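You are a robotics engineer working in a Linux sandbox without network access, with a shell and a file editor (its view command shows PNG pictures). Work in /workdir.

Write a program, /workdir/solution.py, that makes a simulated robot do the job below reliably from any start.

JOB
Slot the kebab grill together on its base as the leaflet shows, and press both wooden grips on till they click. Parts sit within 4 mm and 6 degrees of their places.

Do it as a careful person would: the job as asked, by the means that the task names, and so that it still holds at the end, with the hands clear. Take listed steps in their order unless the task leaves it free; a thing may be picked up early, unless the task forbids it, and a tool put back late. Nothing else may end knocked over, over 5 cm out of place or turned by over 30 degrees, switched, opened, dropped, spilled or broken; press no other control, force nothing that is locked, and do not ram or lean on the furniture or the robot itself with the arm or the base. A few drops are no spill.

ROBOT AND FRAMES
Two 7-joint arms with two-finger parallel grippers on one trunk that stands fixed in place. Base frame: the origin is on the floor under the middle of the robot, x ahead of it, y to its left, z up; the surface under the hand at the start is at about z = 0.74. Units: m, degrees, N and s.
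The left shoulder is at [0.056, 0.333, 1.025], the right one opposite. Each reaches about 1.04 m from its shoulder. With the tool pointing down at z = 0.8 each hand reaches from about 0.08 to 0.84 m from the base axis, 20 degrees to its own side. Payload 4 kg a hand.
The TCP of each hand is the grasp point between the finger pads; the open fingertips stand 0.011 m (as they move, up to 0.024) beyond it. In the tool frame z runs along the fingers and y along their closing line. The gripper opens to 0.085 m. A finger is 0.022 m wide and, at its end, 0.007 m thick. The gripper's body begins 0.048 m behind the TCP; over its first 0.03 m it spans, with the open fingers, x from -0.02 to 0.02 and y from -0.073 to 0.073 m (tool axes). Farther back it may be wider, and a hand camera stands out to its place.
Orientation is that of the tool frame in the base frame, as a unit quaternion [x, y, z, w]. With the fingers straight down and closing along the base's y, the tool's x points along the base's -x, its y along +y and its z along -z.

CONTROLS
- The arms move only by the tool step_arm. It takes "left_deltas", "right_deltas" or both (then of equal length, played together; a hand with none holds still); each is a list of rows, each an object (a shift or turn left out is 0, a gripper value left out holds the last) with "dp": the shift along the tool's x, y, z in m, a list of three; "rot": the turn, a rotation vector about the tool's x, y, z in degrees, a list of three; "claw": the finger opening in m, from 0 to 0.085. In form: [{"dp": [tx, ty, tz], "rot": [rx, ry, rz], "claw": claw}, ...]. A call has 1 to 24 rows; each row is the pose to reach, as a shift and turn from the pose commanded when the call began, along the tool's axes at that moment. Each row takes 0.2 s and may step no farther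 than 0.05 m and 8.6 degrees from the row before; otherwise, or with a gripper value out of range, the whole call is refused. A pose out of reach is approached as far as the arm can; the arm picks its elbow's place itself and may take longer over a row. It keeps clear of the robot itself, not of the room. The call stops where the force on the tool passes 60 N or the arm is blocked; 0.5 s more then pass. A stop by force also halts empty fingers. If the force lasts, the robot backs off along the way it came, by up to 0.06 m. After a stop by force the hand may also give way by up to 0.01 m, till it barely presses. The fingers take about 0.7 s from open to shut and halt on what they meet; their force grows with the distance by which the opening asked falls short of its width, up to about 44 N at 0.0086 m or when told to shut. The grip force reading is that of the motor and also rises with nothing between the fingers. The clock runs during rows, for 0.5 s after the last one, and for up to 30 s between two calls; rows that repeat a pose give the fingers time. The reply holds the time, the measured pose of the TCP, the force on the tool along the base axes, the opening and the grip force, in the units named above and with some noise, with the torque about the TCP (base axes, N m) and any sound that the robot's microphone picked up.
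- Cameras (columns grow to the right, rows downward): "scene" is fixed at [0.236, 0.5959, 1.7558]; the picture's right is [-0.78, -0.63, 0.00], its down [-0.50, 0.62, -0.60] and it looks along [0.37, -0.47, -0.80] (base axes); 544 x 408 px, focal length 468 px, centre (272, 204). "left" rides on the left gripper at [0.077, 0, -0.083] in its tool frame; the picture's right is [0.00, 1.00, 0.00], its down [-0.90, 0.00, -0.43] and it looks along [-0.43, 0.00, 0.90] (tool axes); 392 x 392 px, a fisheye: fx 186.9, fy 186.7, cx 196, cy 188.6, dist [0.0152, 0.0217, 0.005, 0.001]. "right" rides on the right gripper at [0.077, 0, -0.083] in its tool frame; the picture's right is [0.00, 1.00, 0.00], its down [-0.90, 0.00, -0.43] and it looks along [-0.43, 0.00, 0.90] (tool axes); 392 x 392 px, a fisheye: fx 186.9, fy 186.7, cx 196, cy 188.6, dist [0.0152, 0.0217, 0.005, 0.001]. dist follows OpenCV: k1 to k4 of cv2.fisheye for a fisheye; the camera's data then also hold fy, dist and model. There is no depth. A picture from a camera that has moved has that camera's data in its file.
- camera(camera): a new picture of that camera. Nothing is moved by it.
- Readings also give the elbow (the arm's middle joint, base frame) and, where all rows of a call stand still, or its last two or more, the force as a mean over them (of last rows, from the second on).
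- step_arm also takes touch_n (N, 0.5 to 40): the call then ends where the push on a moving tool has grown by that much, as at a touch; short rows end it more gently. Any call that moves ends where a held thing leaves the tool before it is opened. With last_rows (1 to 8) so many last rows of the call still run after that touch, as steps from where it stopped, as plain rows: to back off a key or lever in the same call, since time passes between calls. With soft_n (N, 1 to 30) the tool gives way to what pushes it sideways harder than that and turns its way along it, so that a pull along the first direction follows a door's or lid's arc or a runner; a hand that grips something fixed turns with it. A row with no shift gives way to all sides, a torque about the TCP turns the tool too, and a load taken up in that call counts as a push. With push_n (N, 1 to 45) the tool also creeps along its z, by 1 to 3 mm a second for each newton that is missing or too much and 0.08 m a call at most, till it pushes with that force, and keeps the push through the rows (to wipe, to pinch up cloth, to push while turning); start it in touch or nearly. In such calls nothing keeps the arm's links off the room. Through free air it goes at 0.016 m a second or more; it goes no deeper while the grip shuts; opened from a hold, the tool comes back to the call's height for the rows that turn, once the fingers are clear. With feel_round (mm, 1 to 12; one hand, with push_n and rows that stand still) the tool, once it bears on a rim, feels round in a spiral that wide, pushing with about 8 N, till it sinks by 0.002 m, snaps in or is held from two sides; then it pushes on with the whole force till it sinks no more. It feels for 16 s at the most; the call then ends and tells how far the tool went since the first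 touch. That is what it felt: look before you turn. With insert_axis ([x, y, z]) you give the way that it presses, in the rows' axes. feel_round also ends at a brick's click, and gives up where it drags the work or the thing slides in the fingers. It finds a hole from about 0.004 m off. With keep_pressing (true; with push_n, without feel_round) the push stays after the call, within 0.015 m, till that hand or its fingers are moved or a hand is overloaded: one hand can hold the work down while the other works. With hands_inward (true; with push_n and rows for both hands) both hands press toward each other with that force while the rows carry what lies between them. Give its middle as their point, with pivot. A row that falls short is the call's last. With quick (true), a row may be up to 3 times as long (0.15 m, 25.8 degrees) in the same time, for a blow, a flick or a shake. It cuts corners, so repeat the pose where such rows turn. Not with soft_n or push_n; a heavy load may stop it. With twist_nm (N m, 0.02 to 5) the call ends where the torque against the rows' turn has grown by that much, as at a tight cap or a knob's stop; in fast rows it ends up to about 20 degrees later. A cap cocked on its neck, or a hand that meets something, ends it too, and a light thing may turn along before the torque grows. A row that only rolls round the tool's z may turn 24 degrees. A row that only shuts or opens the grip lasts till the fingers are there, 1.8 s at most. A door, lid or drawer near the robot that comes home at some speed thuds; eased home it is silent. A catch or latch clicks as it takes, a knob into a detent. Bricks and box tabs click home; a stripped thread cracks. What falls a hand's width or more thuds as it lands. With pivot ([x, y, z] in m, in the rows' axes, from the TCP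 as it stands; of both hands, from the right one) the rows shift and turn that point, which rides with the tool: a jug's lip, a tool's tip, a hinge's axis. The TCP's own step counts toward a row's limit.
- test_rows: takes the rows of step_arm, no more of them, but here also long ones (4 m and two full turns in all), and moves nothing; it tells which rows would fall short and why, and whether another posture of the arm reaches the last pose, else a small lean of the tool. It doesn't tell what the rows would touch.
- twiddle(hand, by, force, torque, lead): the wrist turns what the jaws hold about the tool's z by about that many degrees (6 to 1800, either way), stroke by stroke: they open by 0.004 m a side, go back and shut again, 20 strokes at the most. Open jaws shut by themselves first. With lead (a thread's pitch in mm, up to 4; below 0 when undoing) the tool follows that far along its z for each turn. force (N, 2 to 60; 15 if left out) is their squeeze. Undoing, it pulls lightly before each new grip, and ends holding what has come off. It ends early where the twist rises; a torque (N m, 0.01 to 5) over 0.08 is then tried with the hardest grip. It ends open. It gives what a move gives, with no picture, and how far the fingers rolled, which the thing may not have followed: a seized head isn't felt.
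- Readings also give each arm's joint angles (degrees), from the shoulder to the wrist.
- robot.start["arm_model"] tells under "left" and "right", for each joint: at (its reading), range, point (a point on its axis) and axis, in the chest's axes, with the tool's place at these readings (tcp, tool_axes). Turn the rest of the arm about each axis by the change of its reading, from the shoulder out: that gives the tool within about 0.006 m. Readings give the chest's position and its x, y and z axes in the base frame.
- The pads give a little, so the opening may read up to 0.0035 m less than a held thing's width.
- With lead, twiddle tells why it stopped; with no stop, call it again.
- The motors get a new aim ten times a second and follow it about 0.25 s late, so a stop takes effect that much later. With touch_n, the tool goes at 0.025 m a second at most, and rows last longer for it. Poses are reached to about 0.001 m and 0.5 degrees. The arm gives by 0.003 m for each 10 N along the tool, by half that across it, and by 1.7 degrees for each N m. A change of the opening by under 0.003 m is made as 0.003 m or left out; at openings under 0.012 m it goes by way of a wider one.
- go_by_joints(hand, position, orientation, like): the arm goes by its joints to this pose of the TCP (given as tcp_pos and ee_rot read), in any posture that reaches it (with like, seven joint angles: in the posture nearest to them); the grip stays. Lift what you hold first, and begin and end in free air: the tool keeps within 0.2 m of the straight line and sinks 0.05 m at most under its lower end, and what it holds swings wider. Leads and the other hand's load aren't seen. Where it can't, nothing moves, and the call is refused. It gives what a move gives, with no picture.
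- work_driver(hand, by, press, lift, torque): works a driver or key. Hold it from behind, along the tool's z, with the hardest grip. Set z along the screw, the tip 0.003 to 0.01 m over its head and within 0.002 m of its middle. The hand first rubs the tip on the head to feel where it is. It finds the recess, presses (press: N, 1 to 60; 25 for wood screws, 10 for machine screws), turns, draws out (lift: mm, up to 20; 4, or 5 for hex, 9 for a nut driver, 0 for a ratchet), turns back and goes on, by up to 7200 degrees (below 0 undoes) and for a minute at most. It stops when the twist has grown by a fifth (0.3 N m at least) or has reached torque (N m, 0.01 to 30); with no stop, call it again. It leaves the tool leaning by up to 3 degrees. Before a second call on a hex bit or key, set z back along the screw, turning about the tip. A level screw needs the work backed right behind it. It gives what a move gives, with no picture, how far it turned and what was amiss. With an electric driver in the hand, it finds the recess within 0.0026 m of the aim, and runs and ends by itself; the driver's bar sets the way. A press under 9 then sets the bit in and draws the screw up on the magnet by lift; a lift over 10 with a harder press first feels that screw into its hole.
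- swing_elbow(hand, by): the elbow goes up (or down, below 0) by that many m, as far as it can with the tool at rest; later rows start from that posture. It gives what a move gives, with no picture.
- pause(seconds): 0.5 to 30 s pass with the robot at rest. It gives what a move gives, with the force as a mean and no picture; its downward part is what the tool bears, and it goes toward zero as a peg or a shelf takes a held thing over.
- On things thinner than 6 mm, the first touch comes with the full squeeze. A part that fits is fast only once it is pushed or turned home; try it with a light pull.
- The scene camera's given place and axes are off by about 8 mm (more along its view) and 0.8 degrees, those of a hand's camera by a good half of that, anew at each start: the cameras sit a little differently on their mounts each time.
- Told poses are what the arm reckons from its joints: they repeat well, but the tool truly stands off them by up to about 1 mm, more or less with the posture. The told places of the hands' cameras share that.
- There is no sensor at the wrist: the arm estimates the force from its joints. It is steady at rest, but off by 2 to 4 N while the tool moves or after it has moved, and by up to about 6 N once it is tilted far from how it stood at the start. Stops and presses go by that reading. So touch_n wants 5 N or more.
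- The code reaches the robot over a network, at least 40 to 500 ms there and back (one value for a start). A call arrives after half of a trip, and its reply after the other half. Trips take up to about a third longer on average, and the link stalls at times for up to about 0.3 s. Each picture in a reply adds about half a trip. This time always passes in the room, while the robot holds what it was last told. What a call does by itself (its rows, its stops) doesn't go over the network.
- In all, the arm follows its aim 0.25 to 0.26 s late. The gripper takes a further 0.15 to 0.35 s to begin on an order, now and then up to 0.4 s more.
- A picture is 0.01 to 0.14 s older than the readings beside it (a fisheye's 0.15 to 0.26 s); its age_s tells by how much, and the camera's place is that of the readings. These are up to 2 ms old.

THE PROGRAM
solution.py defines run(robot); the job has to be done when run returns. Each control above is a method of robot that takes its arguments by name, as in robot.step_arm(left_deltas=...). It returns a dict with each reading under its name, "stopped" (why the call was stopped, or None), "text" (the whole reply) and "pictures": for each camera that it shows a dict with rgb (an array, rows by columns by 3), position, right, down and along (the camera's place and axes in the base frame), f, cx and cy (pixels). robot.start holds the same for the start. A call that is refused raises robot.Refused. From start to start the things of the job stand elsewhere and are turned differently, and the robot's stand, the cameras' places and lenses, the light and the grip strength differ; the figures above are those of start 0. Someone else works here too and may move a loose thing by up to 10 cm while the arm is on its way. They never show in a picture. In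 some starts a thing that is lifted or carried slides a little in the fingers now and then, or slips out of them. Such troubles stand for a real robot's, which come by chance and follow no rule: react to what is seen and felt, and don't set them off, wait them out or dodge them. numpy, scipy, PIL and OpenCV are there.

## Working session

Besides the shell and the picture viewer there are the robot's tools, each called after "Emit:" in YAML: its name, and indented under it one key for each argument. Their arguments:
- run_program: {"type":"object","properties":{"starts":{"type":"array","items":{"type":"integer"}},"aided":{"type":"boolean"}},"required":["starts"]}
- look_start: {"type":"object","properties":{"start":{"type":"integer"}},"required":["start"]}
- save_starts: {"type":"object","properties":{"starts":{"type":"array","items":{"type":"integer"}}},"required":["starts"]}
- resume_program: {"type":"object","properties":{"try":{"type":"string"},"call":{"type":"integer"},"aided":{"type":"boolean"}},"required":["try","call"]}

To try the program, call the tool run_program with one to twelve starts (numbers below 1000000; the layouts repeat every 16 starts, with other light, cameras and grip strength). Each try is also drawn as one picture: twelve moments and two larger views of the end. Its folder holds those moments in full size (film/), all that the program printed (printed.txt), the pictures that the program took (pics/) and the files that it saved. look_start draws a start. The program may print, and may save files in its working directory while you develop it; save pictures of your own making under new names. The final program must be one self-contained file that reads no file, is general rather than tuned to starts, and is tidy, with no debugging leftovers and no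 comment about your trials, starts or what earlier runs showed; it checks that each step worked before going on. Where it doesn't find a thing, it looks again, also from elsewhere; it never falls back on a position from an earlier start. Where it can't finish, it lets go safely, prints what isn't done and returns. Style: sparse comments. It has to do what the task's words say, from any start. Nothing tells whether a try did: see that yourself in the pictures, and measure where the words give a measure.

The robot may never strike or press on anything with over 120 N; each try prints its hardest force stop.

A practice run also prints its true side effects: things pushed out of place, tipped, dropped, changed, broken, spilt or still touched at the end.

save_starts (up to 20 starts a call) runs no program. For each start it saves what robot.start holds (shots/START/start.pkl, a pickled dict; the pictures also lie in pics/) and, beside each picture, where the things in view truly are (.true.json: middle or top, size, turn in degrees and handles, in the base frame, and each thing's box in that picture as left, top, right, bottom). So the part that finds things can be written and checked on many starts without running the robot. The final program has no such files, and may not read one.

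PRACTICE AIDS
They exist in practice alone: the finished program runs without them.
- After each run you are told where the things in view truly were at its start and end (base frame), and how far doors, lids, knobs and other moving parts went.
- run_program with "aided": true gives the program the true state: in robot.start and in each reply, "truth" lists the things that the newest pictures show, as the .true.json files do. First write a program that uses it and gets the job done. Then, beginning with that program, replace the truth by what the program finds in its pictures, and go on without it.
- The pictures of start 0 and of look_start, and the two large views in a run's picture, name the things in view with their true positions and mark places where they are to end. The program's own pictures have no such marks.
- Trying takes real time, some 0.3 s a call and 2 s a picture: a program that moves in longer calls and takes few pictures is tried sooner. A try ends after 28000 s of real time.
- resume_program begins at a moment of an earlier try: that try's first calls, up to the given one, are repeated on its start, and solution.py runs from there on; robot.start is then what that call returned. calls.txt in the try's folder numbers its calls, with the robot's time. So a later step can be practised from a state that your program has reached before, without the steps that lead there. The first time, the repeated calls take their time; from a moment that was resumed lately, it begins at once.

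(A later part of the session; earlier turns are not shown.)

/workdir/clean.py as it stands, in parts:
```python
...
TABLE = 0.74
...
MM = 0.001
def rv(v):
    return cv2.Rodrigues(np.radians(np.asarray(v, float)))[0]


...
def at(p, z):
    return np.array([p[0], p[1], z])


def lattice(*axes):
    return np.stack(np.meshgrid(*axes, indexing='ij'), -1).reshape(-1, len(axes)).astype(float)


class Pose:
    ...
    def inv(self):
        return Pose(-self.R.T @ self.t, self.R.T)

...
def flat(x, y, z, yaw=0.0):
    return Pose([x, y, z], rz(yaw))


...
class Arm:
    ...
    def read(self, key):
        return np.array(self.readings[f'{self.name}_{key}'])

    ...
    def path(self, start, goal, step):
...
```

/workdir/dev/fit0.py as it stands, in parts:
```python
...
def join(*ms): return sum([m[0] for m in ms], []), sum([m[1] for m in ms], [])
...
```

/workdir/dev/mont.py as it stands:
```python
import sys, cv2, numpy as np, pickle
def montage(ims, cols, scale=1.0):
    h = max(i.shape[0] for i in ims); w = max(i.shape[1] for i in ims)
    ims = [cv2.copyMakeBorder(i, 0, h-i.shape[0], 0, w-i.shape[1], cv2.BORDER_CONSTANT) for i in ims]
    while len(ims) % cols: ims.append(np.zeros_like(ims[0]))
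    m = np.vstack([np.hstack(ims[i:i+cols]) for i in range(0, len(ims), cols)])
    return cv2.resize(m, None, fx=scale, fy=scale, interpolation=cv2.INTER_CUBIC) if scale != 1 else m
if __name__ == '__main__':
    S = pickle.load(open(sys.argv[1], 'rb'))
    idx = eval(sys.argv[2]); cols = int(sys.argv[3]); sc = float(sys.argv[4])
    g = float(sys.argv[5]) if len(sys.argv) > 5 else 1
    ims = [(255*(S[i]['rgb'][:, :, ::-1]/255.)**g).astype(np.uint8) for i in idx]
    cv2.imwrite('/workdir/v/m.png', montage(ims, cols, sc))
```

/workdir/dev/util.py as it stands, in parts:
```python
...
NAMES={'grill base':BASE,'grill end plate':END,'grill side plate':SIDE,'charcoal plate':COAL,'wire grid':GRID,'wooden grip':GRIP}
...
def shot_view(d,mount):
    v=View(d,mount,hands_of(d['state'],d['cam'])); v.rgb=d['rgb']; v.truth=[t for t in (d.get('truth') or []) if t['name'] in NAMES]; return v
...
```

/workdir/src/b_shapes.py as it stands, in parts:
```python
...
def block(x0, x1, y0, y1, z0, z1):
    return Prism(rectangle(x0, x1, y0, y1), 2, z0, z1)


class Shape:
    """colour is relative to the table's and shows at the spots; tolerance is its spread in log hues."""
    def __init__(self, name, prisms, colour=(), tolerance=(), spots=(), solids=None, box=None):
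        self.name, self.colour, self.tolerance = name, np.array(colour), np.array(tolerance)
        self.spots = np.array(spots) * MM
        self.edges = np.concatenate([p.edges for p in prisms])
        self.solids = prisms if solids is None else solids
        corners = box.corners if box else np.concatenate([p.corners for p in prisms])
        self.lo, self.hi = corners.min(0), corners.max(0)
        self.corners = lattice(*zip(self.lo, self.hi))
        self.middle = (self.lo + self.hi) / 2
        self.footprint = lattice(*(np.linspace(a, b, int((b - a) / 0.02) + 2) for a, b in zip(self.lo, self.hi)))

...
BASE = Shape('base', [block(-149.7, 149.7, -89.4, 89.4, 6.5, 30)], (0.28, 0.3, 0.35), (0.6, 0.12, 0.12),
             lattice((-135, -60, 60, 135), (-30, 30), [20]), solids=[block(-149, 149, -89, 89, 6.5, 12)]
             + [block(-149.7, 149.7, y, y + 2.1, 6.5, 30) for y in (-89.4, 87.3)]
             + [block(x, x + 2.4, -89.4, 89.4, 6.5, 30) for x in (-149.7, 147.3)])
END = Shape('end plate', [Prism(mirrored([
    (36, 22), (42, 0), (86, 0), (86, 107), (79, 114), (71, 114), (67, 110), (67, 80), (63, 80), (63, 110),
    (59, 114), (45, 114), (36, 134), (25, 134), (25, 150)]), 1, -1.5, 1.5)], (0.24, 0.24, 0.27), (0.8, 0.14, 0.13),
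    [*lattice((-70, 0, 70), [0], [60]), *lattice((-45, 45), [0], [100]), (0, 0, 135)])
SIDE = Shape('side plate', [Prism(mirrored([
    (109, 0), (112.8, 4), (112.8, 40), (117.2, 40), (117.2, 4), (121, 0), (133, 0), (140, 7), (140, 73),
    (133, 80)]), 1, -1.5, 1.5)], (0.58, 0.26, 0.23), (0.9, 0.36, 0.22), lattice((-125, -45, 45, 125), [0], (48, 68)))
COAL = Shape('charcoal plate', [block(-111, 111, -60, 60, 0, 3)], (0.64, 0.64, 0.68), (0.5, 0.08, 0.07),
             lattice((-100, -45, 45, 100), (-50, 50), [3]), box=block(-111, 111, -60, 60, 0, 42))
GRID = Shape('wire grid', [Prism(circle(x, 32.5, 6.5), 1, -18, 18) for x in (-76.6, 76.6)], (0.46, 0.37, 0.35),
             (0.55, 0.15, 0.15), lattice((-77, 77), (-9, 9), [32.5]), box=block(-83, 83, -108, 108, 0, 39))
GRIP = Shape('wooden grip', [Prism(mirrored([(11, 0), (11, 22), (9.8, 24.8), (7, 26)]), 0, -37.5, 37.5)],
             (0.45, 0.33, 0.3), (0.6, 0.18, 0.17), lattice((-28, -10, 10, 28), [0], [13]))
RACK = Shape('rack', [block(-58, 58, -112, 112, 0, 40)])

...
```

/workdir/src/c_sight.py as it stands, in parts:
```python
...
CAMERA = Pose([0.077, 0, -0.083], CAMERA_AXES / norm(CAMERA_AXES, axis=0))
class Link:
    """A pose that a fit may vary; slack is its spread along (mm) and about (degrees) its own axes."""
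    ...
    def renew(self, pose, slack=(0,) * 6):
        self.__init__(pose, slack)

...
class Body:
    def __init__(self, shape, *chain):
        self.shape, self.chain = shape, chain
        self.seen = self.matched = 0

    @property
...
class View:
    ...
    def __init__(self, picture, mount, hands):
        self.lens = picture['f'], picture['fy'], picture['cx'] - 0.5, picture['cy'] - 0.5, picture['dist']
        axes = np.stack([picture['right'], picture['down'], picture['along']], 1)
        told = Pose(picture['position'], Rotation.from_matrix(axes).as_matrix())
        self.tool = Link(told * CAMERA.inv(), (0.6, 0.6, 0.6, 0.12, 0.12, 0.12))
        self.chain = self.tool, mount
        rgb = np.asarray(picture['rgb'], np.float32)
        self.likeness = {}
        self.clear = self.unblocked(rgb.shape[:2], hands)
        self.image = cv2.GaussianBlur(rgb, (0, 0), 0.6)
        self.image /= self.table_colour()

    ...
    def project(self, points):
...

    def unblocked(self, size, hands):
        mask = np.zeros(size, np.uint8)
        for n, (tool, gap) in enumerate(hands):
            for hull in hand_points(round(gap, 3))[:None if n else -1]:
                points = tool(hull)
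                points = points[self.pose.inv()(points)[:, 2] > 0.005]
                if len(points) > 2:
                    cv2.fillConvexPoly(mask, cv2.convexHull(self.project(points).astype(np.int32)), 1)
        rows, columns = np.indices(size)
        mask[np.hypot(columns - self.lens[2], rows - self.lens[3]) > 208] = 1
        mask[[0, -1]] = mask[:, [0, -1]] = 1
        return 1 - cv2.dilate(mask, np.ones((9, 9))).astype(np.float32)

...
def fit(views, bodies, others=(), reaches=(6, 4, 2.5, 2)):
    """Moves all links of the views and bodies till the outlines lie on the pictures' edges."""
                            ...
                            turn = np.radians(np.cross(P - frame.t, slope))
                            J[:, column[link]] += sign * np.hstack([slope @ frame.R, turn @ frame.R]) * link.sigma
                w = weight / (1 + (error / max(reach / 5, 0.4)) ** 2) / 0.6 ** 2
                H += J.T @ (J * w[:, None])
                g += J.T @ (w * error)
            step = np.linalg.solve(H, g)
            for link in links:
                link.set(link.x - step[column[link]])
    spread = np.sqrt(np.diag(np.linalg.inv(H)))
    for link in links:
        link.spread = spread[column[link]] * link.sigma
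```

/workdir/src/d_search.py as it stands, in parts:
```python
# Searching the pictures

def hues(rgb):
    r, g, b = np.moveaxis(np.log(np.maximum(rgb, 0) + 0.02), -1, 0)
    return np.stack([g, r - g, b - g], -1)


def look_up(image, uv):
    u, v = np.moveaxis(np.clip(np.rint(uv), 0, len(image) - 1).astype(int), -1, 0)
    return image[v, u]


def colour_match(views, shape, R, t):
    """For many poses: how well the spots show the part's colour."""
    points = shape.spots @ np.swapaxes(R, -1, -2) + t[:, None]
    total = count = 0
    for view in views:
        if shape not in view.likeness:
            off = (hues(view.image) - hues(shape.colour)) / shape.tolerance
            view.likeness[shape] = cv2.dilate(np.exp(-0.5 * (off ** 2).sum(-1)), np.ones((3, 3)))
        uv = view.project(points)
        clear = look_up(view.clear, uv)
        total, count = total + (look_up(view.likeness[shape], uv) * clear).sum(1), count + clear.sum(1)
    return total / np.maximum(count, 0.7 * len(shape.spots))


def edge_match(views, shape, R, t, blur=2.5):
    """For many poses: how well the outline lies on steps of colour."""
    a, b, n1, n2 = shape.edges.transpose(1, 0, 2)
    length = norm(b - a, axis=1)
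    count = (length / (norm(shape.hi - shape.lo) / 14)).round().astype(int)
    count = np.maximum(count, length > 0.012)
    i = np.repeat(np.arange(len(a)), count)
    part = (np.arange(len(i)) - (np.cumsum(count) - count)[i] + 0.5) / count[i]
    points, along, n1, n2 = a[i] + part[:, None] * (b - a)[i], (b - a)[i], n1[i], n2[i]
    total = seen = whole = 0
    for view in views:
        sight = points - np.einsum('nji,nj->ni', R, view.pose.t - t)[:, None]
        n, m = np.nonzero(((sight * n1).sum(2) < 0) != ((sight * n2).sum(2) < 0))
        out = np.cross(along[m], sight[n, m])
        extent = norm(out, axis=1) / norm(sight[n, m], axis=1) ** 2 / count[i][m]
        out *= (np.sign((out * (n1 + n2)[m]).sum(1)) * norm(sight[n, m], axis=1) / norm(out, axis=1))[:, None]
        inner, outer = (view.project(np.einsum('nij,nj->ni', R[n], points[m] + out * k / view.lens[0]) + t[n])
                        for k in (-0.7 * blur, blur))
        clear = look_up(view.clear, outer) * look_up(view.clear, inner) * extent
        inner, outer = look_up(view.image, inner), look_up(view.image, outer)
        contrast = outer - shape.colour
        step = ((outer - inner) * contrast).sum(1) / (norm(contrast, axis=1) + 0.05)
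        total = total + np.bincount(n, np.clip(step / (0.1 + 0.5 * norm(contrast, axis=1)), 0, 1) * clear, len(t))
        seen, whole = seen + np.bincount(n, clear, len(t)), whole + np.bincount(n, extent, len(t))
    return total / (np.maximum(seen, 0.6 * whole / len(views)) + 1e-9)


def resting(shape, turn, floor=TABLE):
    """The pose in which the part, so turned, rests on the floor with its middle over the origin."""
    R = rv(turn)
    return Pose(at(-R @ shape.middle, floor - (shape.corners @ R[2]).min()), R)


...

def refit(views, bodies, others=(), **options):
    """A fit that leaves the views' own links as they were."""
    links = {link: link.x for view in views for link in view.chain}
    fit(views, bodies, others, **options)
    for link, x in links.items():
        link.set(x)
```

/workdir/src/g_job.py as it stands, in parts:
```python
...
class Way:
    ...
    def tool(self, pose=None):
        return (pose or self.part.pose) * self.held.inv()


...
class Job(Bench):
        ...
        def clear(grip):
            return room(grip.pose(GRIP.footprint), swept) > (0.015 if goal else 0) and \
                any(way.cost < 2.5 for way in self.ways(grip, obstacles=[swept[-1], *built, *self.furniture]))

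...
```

View /workdir/v/m.png

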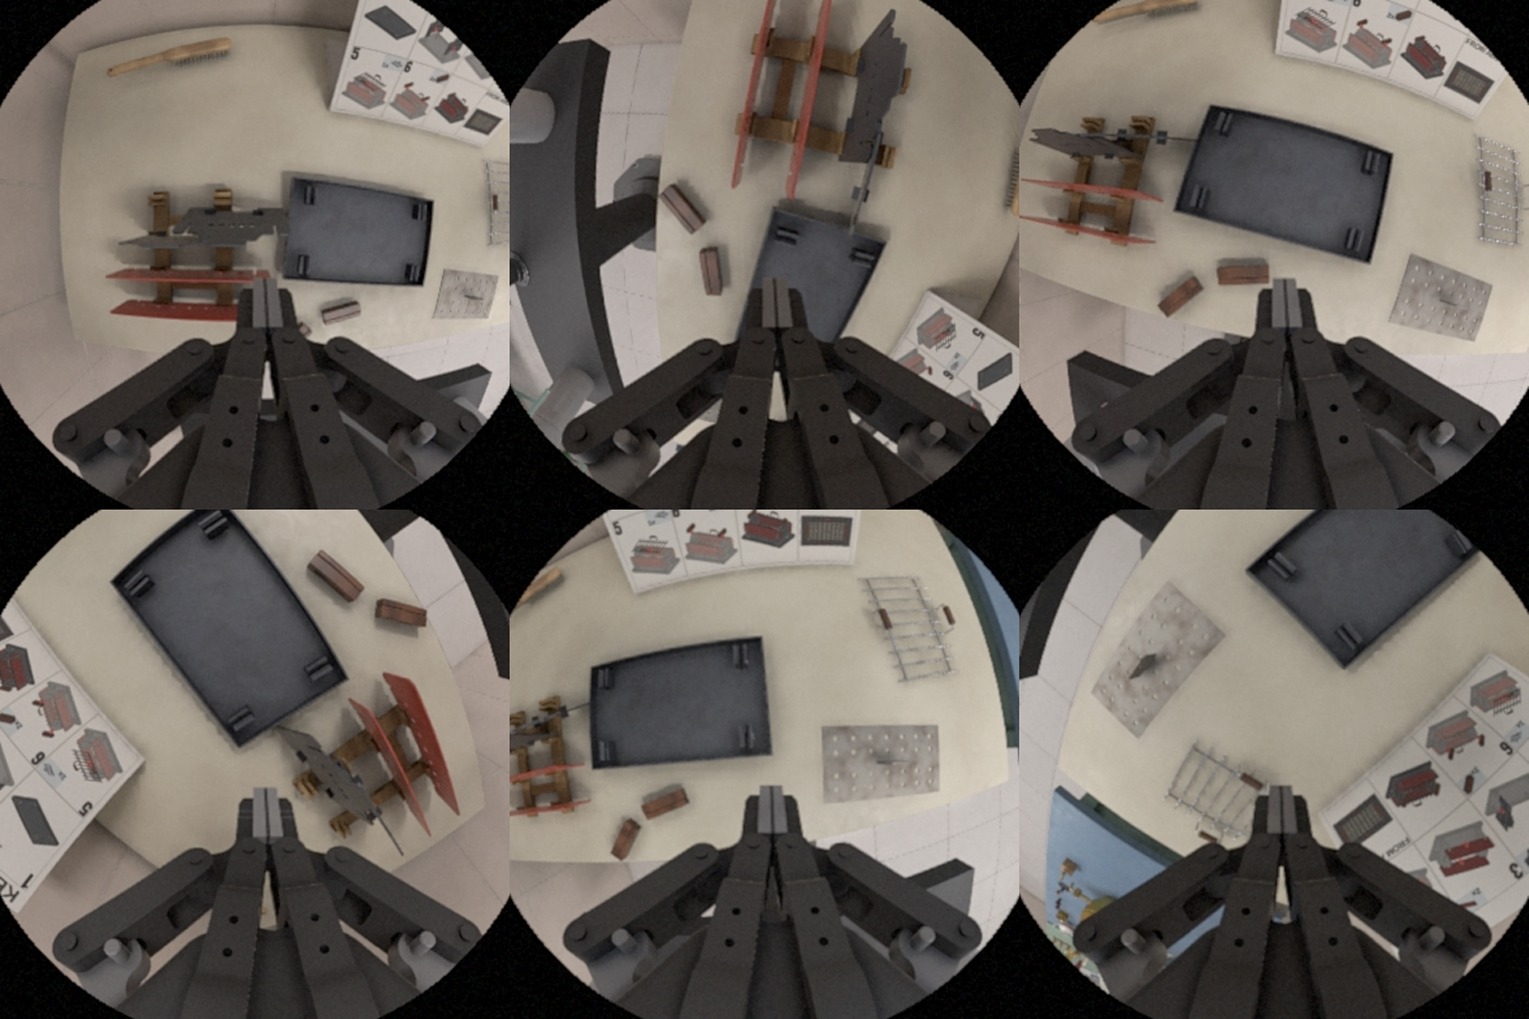

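```bash
cd /workdir; cp -r src src_017; python3 - <<'EOF'
s=open('src/d_search.py').read()
old=s[s.index("def colour_match("):s.index("def edge_match(")]
new='''class Tint:
    """Tells how well points show a part's colour, in those pieces of the views that no known body covers."""

    def __init__(self, views, shape, others):
        self.maps = []
        for view in views:
            free = view.clear.copy()
            for body in others:
                for solid in body.shape.solids:
                    view.cover(free, body.pose(np.linspace(solid.edges[:, 0], solid.edges[:, 1], 5)), 0)
            off = (hues(view.image) - hues(shape.colour)) / shape.tolerance
            self.maps.append((view, free * cv2.dilate(np.exp(-0.5 * (off ** 2).sum(-1)), np.ones((3, 3))), free))

    def __call__(self, points):
        total, count = 0.06, 0.2
        for view, likeness, free in self.maps:
            uv = view.project(points)
            total, count = total + look_up(likeness, uv), count + look_up(free, uv)
        return total / count


'''
s=s.replace(old,new)
old=s[s.index("def resting("):s.index("def refit(")]
new='''def resting(shape, tip=0, spin=0, floor=0):
    """The pose in which the part, turned about its x and y, has its lowest corner so many mm over the table."""
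    R = rv(tip * X) @ rv(spin * Y)
    return Pose(at(-R @ shape.middle, TABLE + floor * MM - (shape.rim @ R[2]).min()), R)


def loosen(body, shift, turn):
    """Lets the next fit move a body that far: over the table, or every way if it has tumbled."""
    pose = body.pose
    up = abs(pose.R[2]) > 0.7
    lean = 2 if body.shape in (END, SIDE) else 0.2
    slack = [shift] * 3 + [turn] * 3 if body.tumbled else [*np.where(up, 0.4, shift), *np.where(up, turn, lean)]
    body.chain[0].renew(pose, slack)
    return body


def likely_poses(tint, shape, rests, region):
    """Turns, places and colour matches of the poses at which the spots show the part's colour best."""
    size = norm(shape.hi - shape.lo)
    margin, stride = math.ceil(size / 2 / CELL), 1 + (size > 0.1)
    xs, ys = (np.arange(a - margin * CELL, b + margin * CELL, CELL) for a, b in region)
    layer = functools.cache(lambda k: tint(lattice(xs, ys, [k * CELL])).reshape(len(xs), -1).astype(np.float32))
    nx, ny = len(xs) - 2 * margin, len(ys) - 2 * margin
    places = lattice(xs[margin:margin + nx:stride], ys[margin:margin + ny:stride], [0])
    found = []
    for rest, yaw in itertools.product(rests, np.arange(0, 180, min(12, 1.4 / size))):
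        pose = flat(0, 0, 0, yaw) * rest
        cells = np.rint(pose(shape.spots) / CELL).astype(int) + [margin, margin, 0]
        match = sum(layer(k)[i:i + nx:stride, j:j + ny:stride] for i, j, k in cells).ravel() / len(cells)
        best = np.flatnonzero(match > 0.4)
        best = best[np.argsort(-match[best])[:max(600 // len(rests), 8)]]
        found.append((np.tile(pose.R, (len(best), 1, 1)), places[best] + pose.t, match[best]))
    R, t, match = map(np.concatenate, zip(*found))
    best = np.argsort(-match)[:20000]
    return R[best], t[best], match[best]


def search(views, shape, rests, region, others, tumbled=False):
    """The best fit of a part that rests in one of these ways, turned anyhow, within the spans of x and y."""
    tint = Tint(views, shape, others)
    R, t, match = likely_poses(tint, shape, rests, region)
    if not len(t):
        return None
    quality = match ** 0.5 * np.concatenate(
        [edge_match(views, shape, R[k:k + 2000], t[k:k + 2000]) for k in range(0, len(t), 2000)])
    middles = t + R @ shape.middle
    bodies = []
    for _ in range(12 if tumbled else 6):
        k = np.argmax(quality)
        alike = abs((R * R[k]).sum(1)).min(1) > 0.96
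        quality[alike & (norm(middles - middles[k], axis=1) < 0.012)] = 0
        body = loosen(Body(shape, Link(Pose(t[k], R[k])), tumbled=tumbled), 10, 6)
        refit(views, [body], others, reaches=(6, 6, 4, 4, 2.5, 2) if tumbled else (6, 4, 2.5, 2))
        body.rating = body.score * min(1, 0.3 + tint(body.pose(shape.spots)).mean() / 0.7)
        bodies.append(body)
    return max(bodies, key=lambda body: body.rating)


'''
s=s.replace(old,new)
s=s.replace("# Searching the pictures\n","# Searching the pictures\n\nCELL = 0.004\n\n")
open('src/d_search.py','w').write(s)

s=open('src/c_sight.py').read()
s=s.replace('''    def __init__(self, shape, *chain):
        self.shape, self.chain = shape, chain
        self.seen = self.matched = 0
''','''    def __init__(self, shape, *chain, tumbled=False):
        self.shape, self.chain, self.tumbled = shape, chain, tumbled
        self.seen = self.matched = self.rating = 0
''')
s=s.replace("        self.likeness = {}\n","")
s=s.replace('''                points = tool(hull)
                points = points[self.pose.inv()(points)[:, 2] > 0.005]
                if len(points) > 2:
                    cv2.fillConvexPoly(mask, cv2.convexHull(self.project(points).astype(np.int32)), 1)
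''','''                self.cover(mask, tool(hull), 1)
''')
s=s.replace('''    def unblocked(self, size, hands):''','''    def cover(self, mask, points, value):
        points = points[self.pose.inv()(points)[..., 2] > 0.005]
        if len(points) > 2:
            cv2.fillConvexPoly(mask, cv2.convexHull(self.project(points).astype(np.int32)), value)

    def unblocked(self, size, hands):''')
s=s.replace('''    spread = np.sqrt(np.diag(np.linalg.inv(H)))
    for link in links:
        link.spread = spread[column[link]] * link.sigma
''','')
open('src/c_sight.py','w').write(s)

s=open('src/b_shapes.py').read()
s=s.replace('''        corners = box.corners if box else np.concatenate([p.corners for p in prisms])
        self.lo, self.hi = corners.min(0), corners.max(0)
''','''        self.rim = box.corners if box else np.concatenate([p.corners for p in prisms])
        self.lo, self.hi = self.rim.min(0), self.rim.max(0)
''')
s=s.replace('''    [*lattice((-70, 0, 70), [0], [60]), *lattice((-45, 45), [0], [100]), (0, 0, 135)])''',
'''    [*lattice((-76, 76), [0], (12, 55, 100)), *lattice((-45, 45), [0], (35, 102)), *lattice((-15, 15), [0], (65, 140))])''')
s=s.replace("lattice((-125, -45, 45, 125), [0], (48, 68)))","lattice((-129, -95, -35, 35, 95, 129), [0], (14, 45, 70)))")
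s=s.replace("RACK = Shape('rack', [block(-58, 58, -112, 112, 0, 40)])","RACK = Shape('rack', [block(-58, 58, -112, 112, 0, 40)], solids=[])")
open('src/b_shapes.py','w').write(s)
EOF
cat > dev/t13.py <<'EOF'
import sys,time; sys.path.insert(0,'/workdir/dev')
from util import *
RESTS = {BASE: [resting(BASE, floor=6.5)], COAL: [resting(COAL)], SIDE: [resting(SIDE, floor=12)],
         END: [resting(END, floor=12)], GRIP: [resting(GRIP, 90)], GRID: [resting(GRID)]}
AREA=(0.26,0.92),(-0.6,0.6)
for r in sys.argv[1:]:
    S=pickle.load(open(r+'/shots.pkl','rb'))
    M={c:Link(CAMERA,(3,3,5,.5,.5,.5)) for c in('left','right')}
    views=[shot_view(d,M[d['cam']]) for d in S[:8]]
    T={(t['name'],tuple(t['centre'])):t for v in views for t in v.truth}.values()
    found=[]; out=[]; t0=time.time()
    for sh in (BASE,COAL,SIDE,SIDE,END,END,GRIP,GRIP,GRID):
        b=search(views,sh,RESTS[sh],AREA,found)
        if sh is BASE: fit(views,[b],reaches=(10,7,5,3,2))
        e=min(norm(b.pose(sh.middle)-t['centre']) for t in T if NAMES[t['name']] is sh)
        found.append(b); out.append('%s %.2f/%.0f'%(sh.name[:2],b.rating,e*1000))
    print(r[-7:],' '.join(out),'%.0fs'%(time.time()-t0),flush=True)
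EOF
export OMP_NUM_THREADS=1; (python3 dev/t13.py runs/016_* runs/017_start1* > /tmp/a.txt 2>&1 &  python3 dev/t13.py runs/017_start[23]* > /tmp/b.txt 2>&1; wait); cat /tmp/a.txt /tmp/b.txt
```

```text
_start1 ba 0.98/2 ch 0.99/2 si 0.80/1 si 0.79/1 en 0.73/2 en 0.66/2 wo 0.94/0 wo 0.90/1 wi 0.93/1 23s
start10 ba 0.89/1 ch 0.99/2 si 0.84/1 si 0.84/1 en 0.82/2 en 0.70/2 wo 0.98/1 wo 0.95/2 wi 0.93/1 22s
start11 ba 0.97/1 ch 0.99/1 si 0.75/2 si 0.84/1 en 0.88/2 en 0.72/1 wo 0.98/0 wo 0.97/0 wi 0.93/3 23s
_start4 ba 0.93/3 ch 0.99/3 si 0.77/1 si 0.81/1 en 0.77/2 en 0.70/1 wo 0.97/2 wo 0.91/3 wi 0.95/1 26s
_start7 ba 0.96/4 ch 0.99/2 si 0.81/1 si 0.80/2 en 0.77/1 en 0.65/2 wo 0.97/2 wo 0.97/3 wi 0.91/2 23s
_start8 ba 0.98/0 ch 0.99/2 si 0.84/1 si 0.81/0 en 0.83/1 en 0.74/1 wo 0.98/1 wo 0.94/1 wi 0.94/2 21s
start16 ba 0.95/2 ch 0.99/1 si 0.87/2 si 0.87/1 en 0.88/2 en 0.81/2 wo 0.98/1 wo 0.98/2 wi 0.93/1 26s
start17 ba 0.97/2 ch 0.99/1 si 0.80/2 si 0.80/2 en 0.75/2 en 0.66/2 wo 0.92/2 wo 0.92/1 wi 0.93/1 23s
start18 ba 0.97/3 ch 0.98/1 si 0.84/0 si 0.83/1 en 0.89/1 en 0.81/2 wo 0.98/1 wo 0.76/2 wi 0.88/3 22s
start19 ba 0.97/3 ch 0.99/1 si 0.87/2 si 0.86/1 en 0.88/4 en 0.82/3 wo 0.98/2 wo 0.95/2 wi 0.94/3 22s
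start20 ba 0.94/6 ch 0.99/2 si 0.76/0 si 0.78/1 en 0.76/1 en 0.67/1 wo 0.97/1 wo 0.93/4 wi 0.92/1 23s
start21 ba 0.99/3 ch 0.99/1 si 0.84/1 si 0.79/1 en 0.82/2 en 0.73/4 wo 0.96/2 wo 0.95/2 wi 0.96/1 23s
start22 ba 0.97/3 ch 0.99/2 si 0.83/3 si 0.80/1 en 0.85/13 en 0.82/4 wo 0.98/2 wo 0.97/2 wi 0.94/3 22s
start25 ba 0.98/0 ch 0.99/1 si 0.78/2 si 0.79/2 en 0.81/2 en 0.73/2 wo 0.96/1 wo 0.92/2 wi 0.94/1 27s
start26 ba 0.94/1 ch 0.99/1 si 0.84/1 si 0.84/1 en 0.81/0 en 0.72/0 wo 0.98/0 wo 0.92/0 wi 0.94/3 23s
start28 ba 0.95/4 ch 0.99/1 si 0.85/2 si 0.84/2 en 0.85/2 en 0.73/3 wo 0.95/1 wo 0.94/2 wi 0.90/0 22s
start29 ba 0.96/1 ch 0.99/1 si 0.88/1 si 0.87/0 en 0.86/1 en 0.83/1 wo 0.97/0 wo 0.97/1 wi 0.91/3 23s
start31 ba 0.97/2 ch 0.99/2 si 0.84/1 si 0.79/2 en 0.88/1 en 0.77/1 wo 0.98/2 wo 0.97/0 wi 0.94/3 23s
```

```bash
cd /workdir; wc -l src/*.py dev/*.py; cat mk.sh; cat src/a_geom.py src/b_shapes.py
```

```text
    83 src/a_geom.py
   120 src/b_shapes.py
   187 src/c_sight.py
   129 src/d_search.py
   165 src/e_arm.py
   147 src/f_bench.py
   481 src/g_job.py
    78 dev/a1.py
   128 dev/a2.py
    82 dev/a3.py
   114 dev/a4.py
    48 dev/cam.py
    14 dev/e1.py
    44 dev/e2.py
    25 dev/e3.py
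   123 dev/fit0.py
    21 dev/gcrop.py
    24 dev/gset.py
     7 dev/joints.py
    13 dev/lay.py
    60 dev/lib0.py
    92 dev/lib1.py
   102 dev/lib2.py
    19 dev/m1.py
    18 dev/m2.py
    21 dev/m3.py
    27 dev/m4.py
    13 dev/mont.py
    17 dev/ov.py
    27 dev/reach.py
    16 dev/s1.py
    12 dev/slid.py
    10 dev/t1.py
    16 dev/t10.py
    15 dev/t11.py
    14 dev/t12.py
    17 dev/t13.py
    31 dev/t2.py
    15 dev/t3.py
    17 dev/t4.py
    21 dev/t5.py
    18 dev/t6.py
    23 dev/t7.py
    25 dev/t8.py
    52 dev/t9.py
    42 dev/util.py
    13 dev/x1.py
   105 dev/z_log.py
  2891 total
#!/bin/bash
cd /workdir
for f in src/[a-y]*.py; do python3 -c "import sys;print(open('$f').read().strip()+'\n\n')"; done | python3 -c "import sys;print(sys.stdin.read().rstrip())" > clean.py
if [ "$1" = final ]; then cp clean.py solution.py; else cat clean.py dev/z_log.py > solution.py; fi
python3 -c "import ast;ast.parse(open('solution.py').read())"; wc -l clean.py
"""Builds the slot-together kebab grill: end plates, side plates, charcoal plate, grid, grips."""
import functools
import itertools
import math

import cv2
import numpy as np
from numpy.linalg import norm
from scipy.spatial.transform import Rotation

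TABLE = 0.74
X, Y, Z = np.eye(3)
MM = 0.001


def rv(v):
    return cv2.Rodrigues(np.radians(np.asarray(v, float)))[0]


def rz(deg):
    return rv(deg * Z)


def rotvec(R):
    return Rotation.from_matrix(R).as_rotvec(degrees=True)


def wrap(a, period=360.0):
    return (a + period / 2) % period - period / 2


def heading(v):
    return math.degrees(math.atan2(v[1], v[0]))


def angle(a, b):
    return math.degrees(math.atan2(norm(np.cross(a, b)), a @ b))


def at(p, z):
    return np.array([p[0], p[1], z])


def lattice(*axes):
    return np.stack(np.meshgrid(*axes, indexing='ij'), -1).reshape(-1, len(axes)).astype(float)


class Pose:
    def __init__(self, t=(0, 0, 0), R=np.eye(3)):
        self.t, self.R = np.array(t, float), np.array(R, float)

    def __mul__(self, other):
        return Pose(self(other.t), self.R @ other.R)

    def __call__(self, points):
        return np.asarray(points) @ self.R.T + self.t

    def inv(self):
        return Pose(-self.R.T @ self.t, self.R.T)

    def shifted(self, d):
        return Pose(self.t + d, self.R)

    def near(self, other, shift, turn, level=False):
        d = (other.t - self.t)[:2 if level else 3]
        return norm(d) < shift and norm(rotvec(self.R.T @ other.R)) < turn

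    @property
    def yaw(self):
        return heading(self.R[:, 0])

    @property
    def tilt(self):
        return angle(self.R[:, 2], Z)


def flat(x, y, z, yaw=0.0):
    return Pose([x, y, z], rz(yaw))


HALF_TURN = flat(0, 0, 0, 180)


# Shapes, in mm. Each part stands on z = 0 as it is fitted, and the fingers close along its y.

def mirrored(half):
    return list(half) + [(-u, v) for u, v in half[::-1]]


def rectangle(u0, u1, v0, v1):
    return [(u0, v0), (u1, v0), (u1, v1), (u0, v1)]


def circle(u, v, r, n=12):
    return [(u + r * math.cos(a), v + r * math.sin(a)) for a in np.arange(n) * 2 * math.pi / n]


class Prism:
    def __init__(self, outline, axis, lo, hi):
        self.outline, self.axis = np.array(outline, float) * MM, axis
        self.lo, self.hi = lo * MM, hi * MM
        a, b = (np.insert(self.outline, axis, end, 1) for end in (self.lo, self.hi))
        u, v = self.outline.T
        d = np.roll(self.outline, -1, 0) - self.outline
        out = d[:, ::-1] * [1, -1] * np.sign(u @ np.roll(v, -1) - v @ np.roll(u, -1))
        side = np.insert(out / norm(out, axis=1, keepdims=True), axis, 0, 1)
        cap = np.tile(np.eye(3)[axis], (len(a), 1))
        # Each edge: its two ends and the normals of the two faces that meet in it.
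        self.edges = np.concatenate([np.stack(e, 1) for e in (
            (a, np.roll(a, -1, 0), -cap, side), (b, np.roll(b, -1, 0), cap, side),
            (a, b, np.roll(side, 1, 0), side))])
        self.corners = np.concatenate([a, b])

    def blocks(self, eye, points):
        """Which of the sight lines from eye to points pass through the prism."""
        k, d = self.axis, points - eye
        with np.errstate(divide='ignore', invalid='ignore'):
            ta, tb = (self.lo - eye[k]) / d[:, k], (self.hi - eye[k]) / d[:, k]
            t0 = np.maximum(np.minimum(ta, tb), 0)
            t1 = np.minimum(np.maximum(ta, tb), 1 - 0.7 * MM / norm(d, axis=1))
            d = np.delete(d, k, 1)[:, None]
            a = self.outline - np.delete(eye, k)
            e = np.roll(a, -1, 0) - a
            det = d[..., 0] * e[:, 1] - d[..., 1] * e[:, 0]
            t = (a[:, 0] * e[:, 1] - a[:, 1] * e[:, 0]) / det
            s = (a[:, 0] * d[..., 1] - a[:, 1] * d[..., 0]) / det
            beyond = (s >= 0) & (s < 1) & (t > t0[:, None])
            return (t0 < t1) & ((beyond.sum(1) % 2 == 1) | (beyond & (t < t1[:, None])).any(1))


def block(x0, x1, y0, y1, z0, z1):
    return Prism(rectangle(x0, x1, y0, y1), 2, z0, z1)


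class Shape:
    """colour is relative to the table's and shows at the spots; tolerance is its spread in log hues."""

    def __init__(self, name, prisms, colour=(), tolerance=(), spots=(), solids=None, box=None):
        self.name, self.colour, self.tolerance = name, np.array(colour), np.array(tolerance)
        self.spots = np.array(spots) * MM
        self.edges = np.concatenate([p.edges for p in prisms])
        self.solids = prisms if solids is None else solids
        self.rim = box.corners if box else np.concatenate([p.corners for p in prisms])
        self.lo, self.hi = self.rim.min(0), self.rim.max(0)
        self.corners = lattice(*zip(self.lo, self.hi))
        self.middle = (self.lo + self.hi) / 2
        self.footprint = lattice(*(np.linspace(a, b, int((b - a) / 0.02) + 2) for a, b in zip(self.lo, self.hi)))

    def distance(self, points):
        return norm(np.maximum(np.maximum(self.lo - points, points - self.hi), 0), axis=-1)


BASE = Shape('base', [block(-149.7, 149.7, -89.4, 89.4, 6.5, 30)], (0.28, 0.3, 0.35), (0.6, 0.12, 0.12),
             lattice((-135, -60, 60, 135), (-30, 30), [20]), solids=[block(-149, 149, -89, 89, 6.5, 12)]
             + [block(-149.7, 149.7, y, y + 2.1, 6.5, 30) for y in (-89.4, 87.3)]
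             + [block(x, x + 2.4, -89.4, 89.4, 6.5, 30) for x in (-149.7, 147.3)])
END = Shape('end plate', [Prism(mirrored([
    (36, 22), (42, 0), (86, 0), (86, 107), (79, 114), (71, 114), (67, 110), (67, 80), (63, 80), (63, 110),
    (59, 114), (45, 114), (36, 134), (25, 134), (25, 150)]), 1, -1.5, 1.5)], (0.24, 0.24, 0.27), (0.8, 0.14, 0.13),
    [*lattice((-76, 76), [0], (12, 55, 100)), *lattice((-45, 45), [0], (35, 102)), *lattice((-15, 15), [0], (65, 140))])
SIDE = Shape('side plate', [Prism(mirrored([
    (109, 0), (112.8, 4), (112.8, 40), (117.2, 40), (117.2, 4), (121, 0), (133, 0), (140, 7), (140, 73),
    (133, 80)]), 1, -1.5, 1.5)], (0.58, 0.26, 0.23), (0.9, 0.36, 0.22), lattice((-129, -95, -35, 35, 95, 129), [0], (14, 45, 70)))
COAL = Shape('charcoal plate', [block(-111, 111, -60, 60, 0, 3)], (0.64, 0.64, 0.68), (0.5, 0.08, 0.07),
             lattice((-100, -45, 45, 100), (-50, 50), [3]), box=block(-111, 111, -60, 60, 0, 42))
GRID = Shape('wire grid', [Prism(circle(x, 32.5, 6.5), 1, -18, 18) for x in (-76.6, 76.6)], (0.46, 0.37, 0.35),
             (0.55, 0.15, 0.15), lattice((-77, 77), (-9, 9), [32.5]), box=block(-83, 83, -108, 108, 0, 39))
GRIP = Shape('wooden grip', [Prism(mirrored([(11, 0), (11, 22), (9.8, 24.8), (7, 26)]), 0, -37.5, 37.5)],
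             (0.45, 0.33, 0.3), (0.6, 0.18, 0.17), lattice((-28, -10, 10, 28), [0], [13]))
RACK = Shape('rack', [block(-58, 58, -112, 112, 0, 40)], solids=[])

# Places in the frame of the base, in the leaflet's order.
PLACES = {END: [flat(x * MM, 0, 12 * MM, 90) for x in (-115, 115)],
          SIDE: [flat(0, y * MM, 52 * MM) for y in (-65, 65)],
          COAL: [flat(0, 0, 55 * MM)],
          GRID: [flat(0, 0, 128.3 * MM, 90)],
          GRIP: [flat(x * MM, 0, 147 * MM, 90) for x in (-115, 115)]}


def fingertip(gap):
    """How far the fingertips stand beyond the TCP at this opening."""
    return math.sqrt(0.057 ** 2 - (gap / 2 - 0.0051) ** 2) - 0.032


def hand_hulls(gap):
    """The gripper as convex pieces in the tool frame."""
    h, tip = gap / 2 / MM, fingertip(gap) / MM
    pieces = [lattice((-20, 20), (-35, 35), (-48, -70)), lattice((-38, 38), (-42, 42), (-72, -160)),
              lattice((-46, 46), (-46, 46), (-160, -350))]
    for s in ([1, 1, 1], [1, -1, 1]):
        pieces.append(s * np.concatenate([lattice((-11, 11), (h, h + 8), [tip]),
                                          lattice((-13, 13), (h, h + 15), [tip - 45])]))
        pieces.append(s * np.concatenate([lattice((-20, 20), (h, h + 22), [tip - 42]),
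                                          lattice((-20, 20), (5, 58 + 0.35 * h), (-60, -100))]))
    return [p * MM for p in pieces] + [lattice((40, 105), (-22, 22), (-75, -125)) * MM]


@functools.lru_cache(None)
def hand_points(gap):
    mix = np.linspace(0, 1, 7)[:, None, None, None]
    return [np.unique((p[:, None] * mix + p * (1 - mix)).reshape(-1, 3).round(4), axis=0) for p in hand_hulls(gap)]
```

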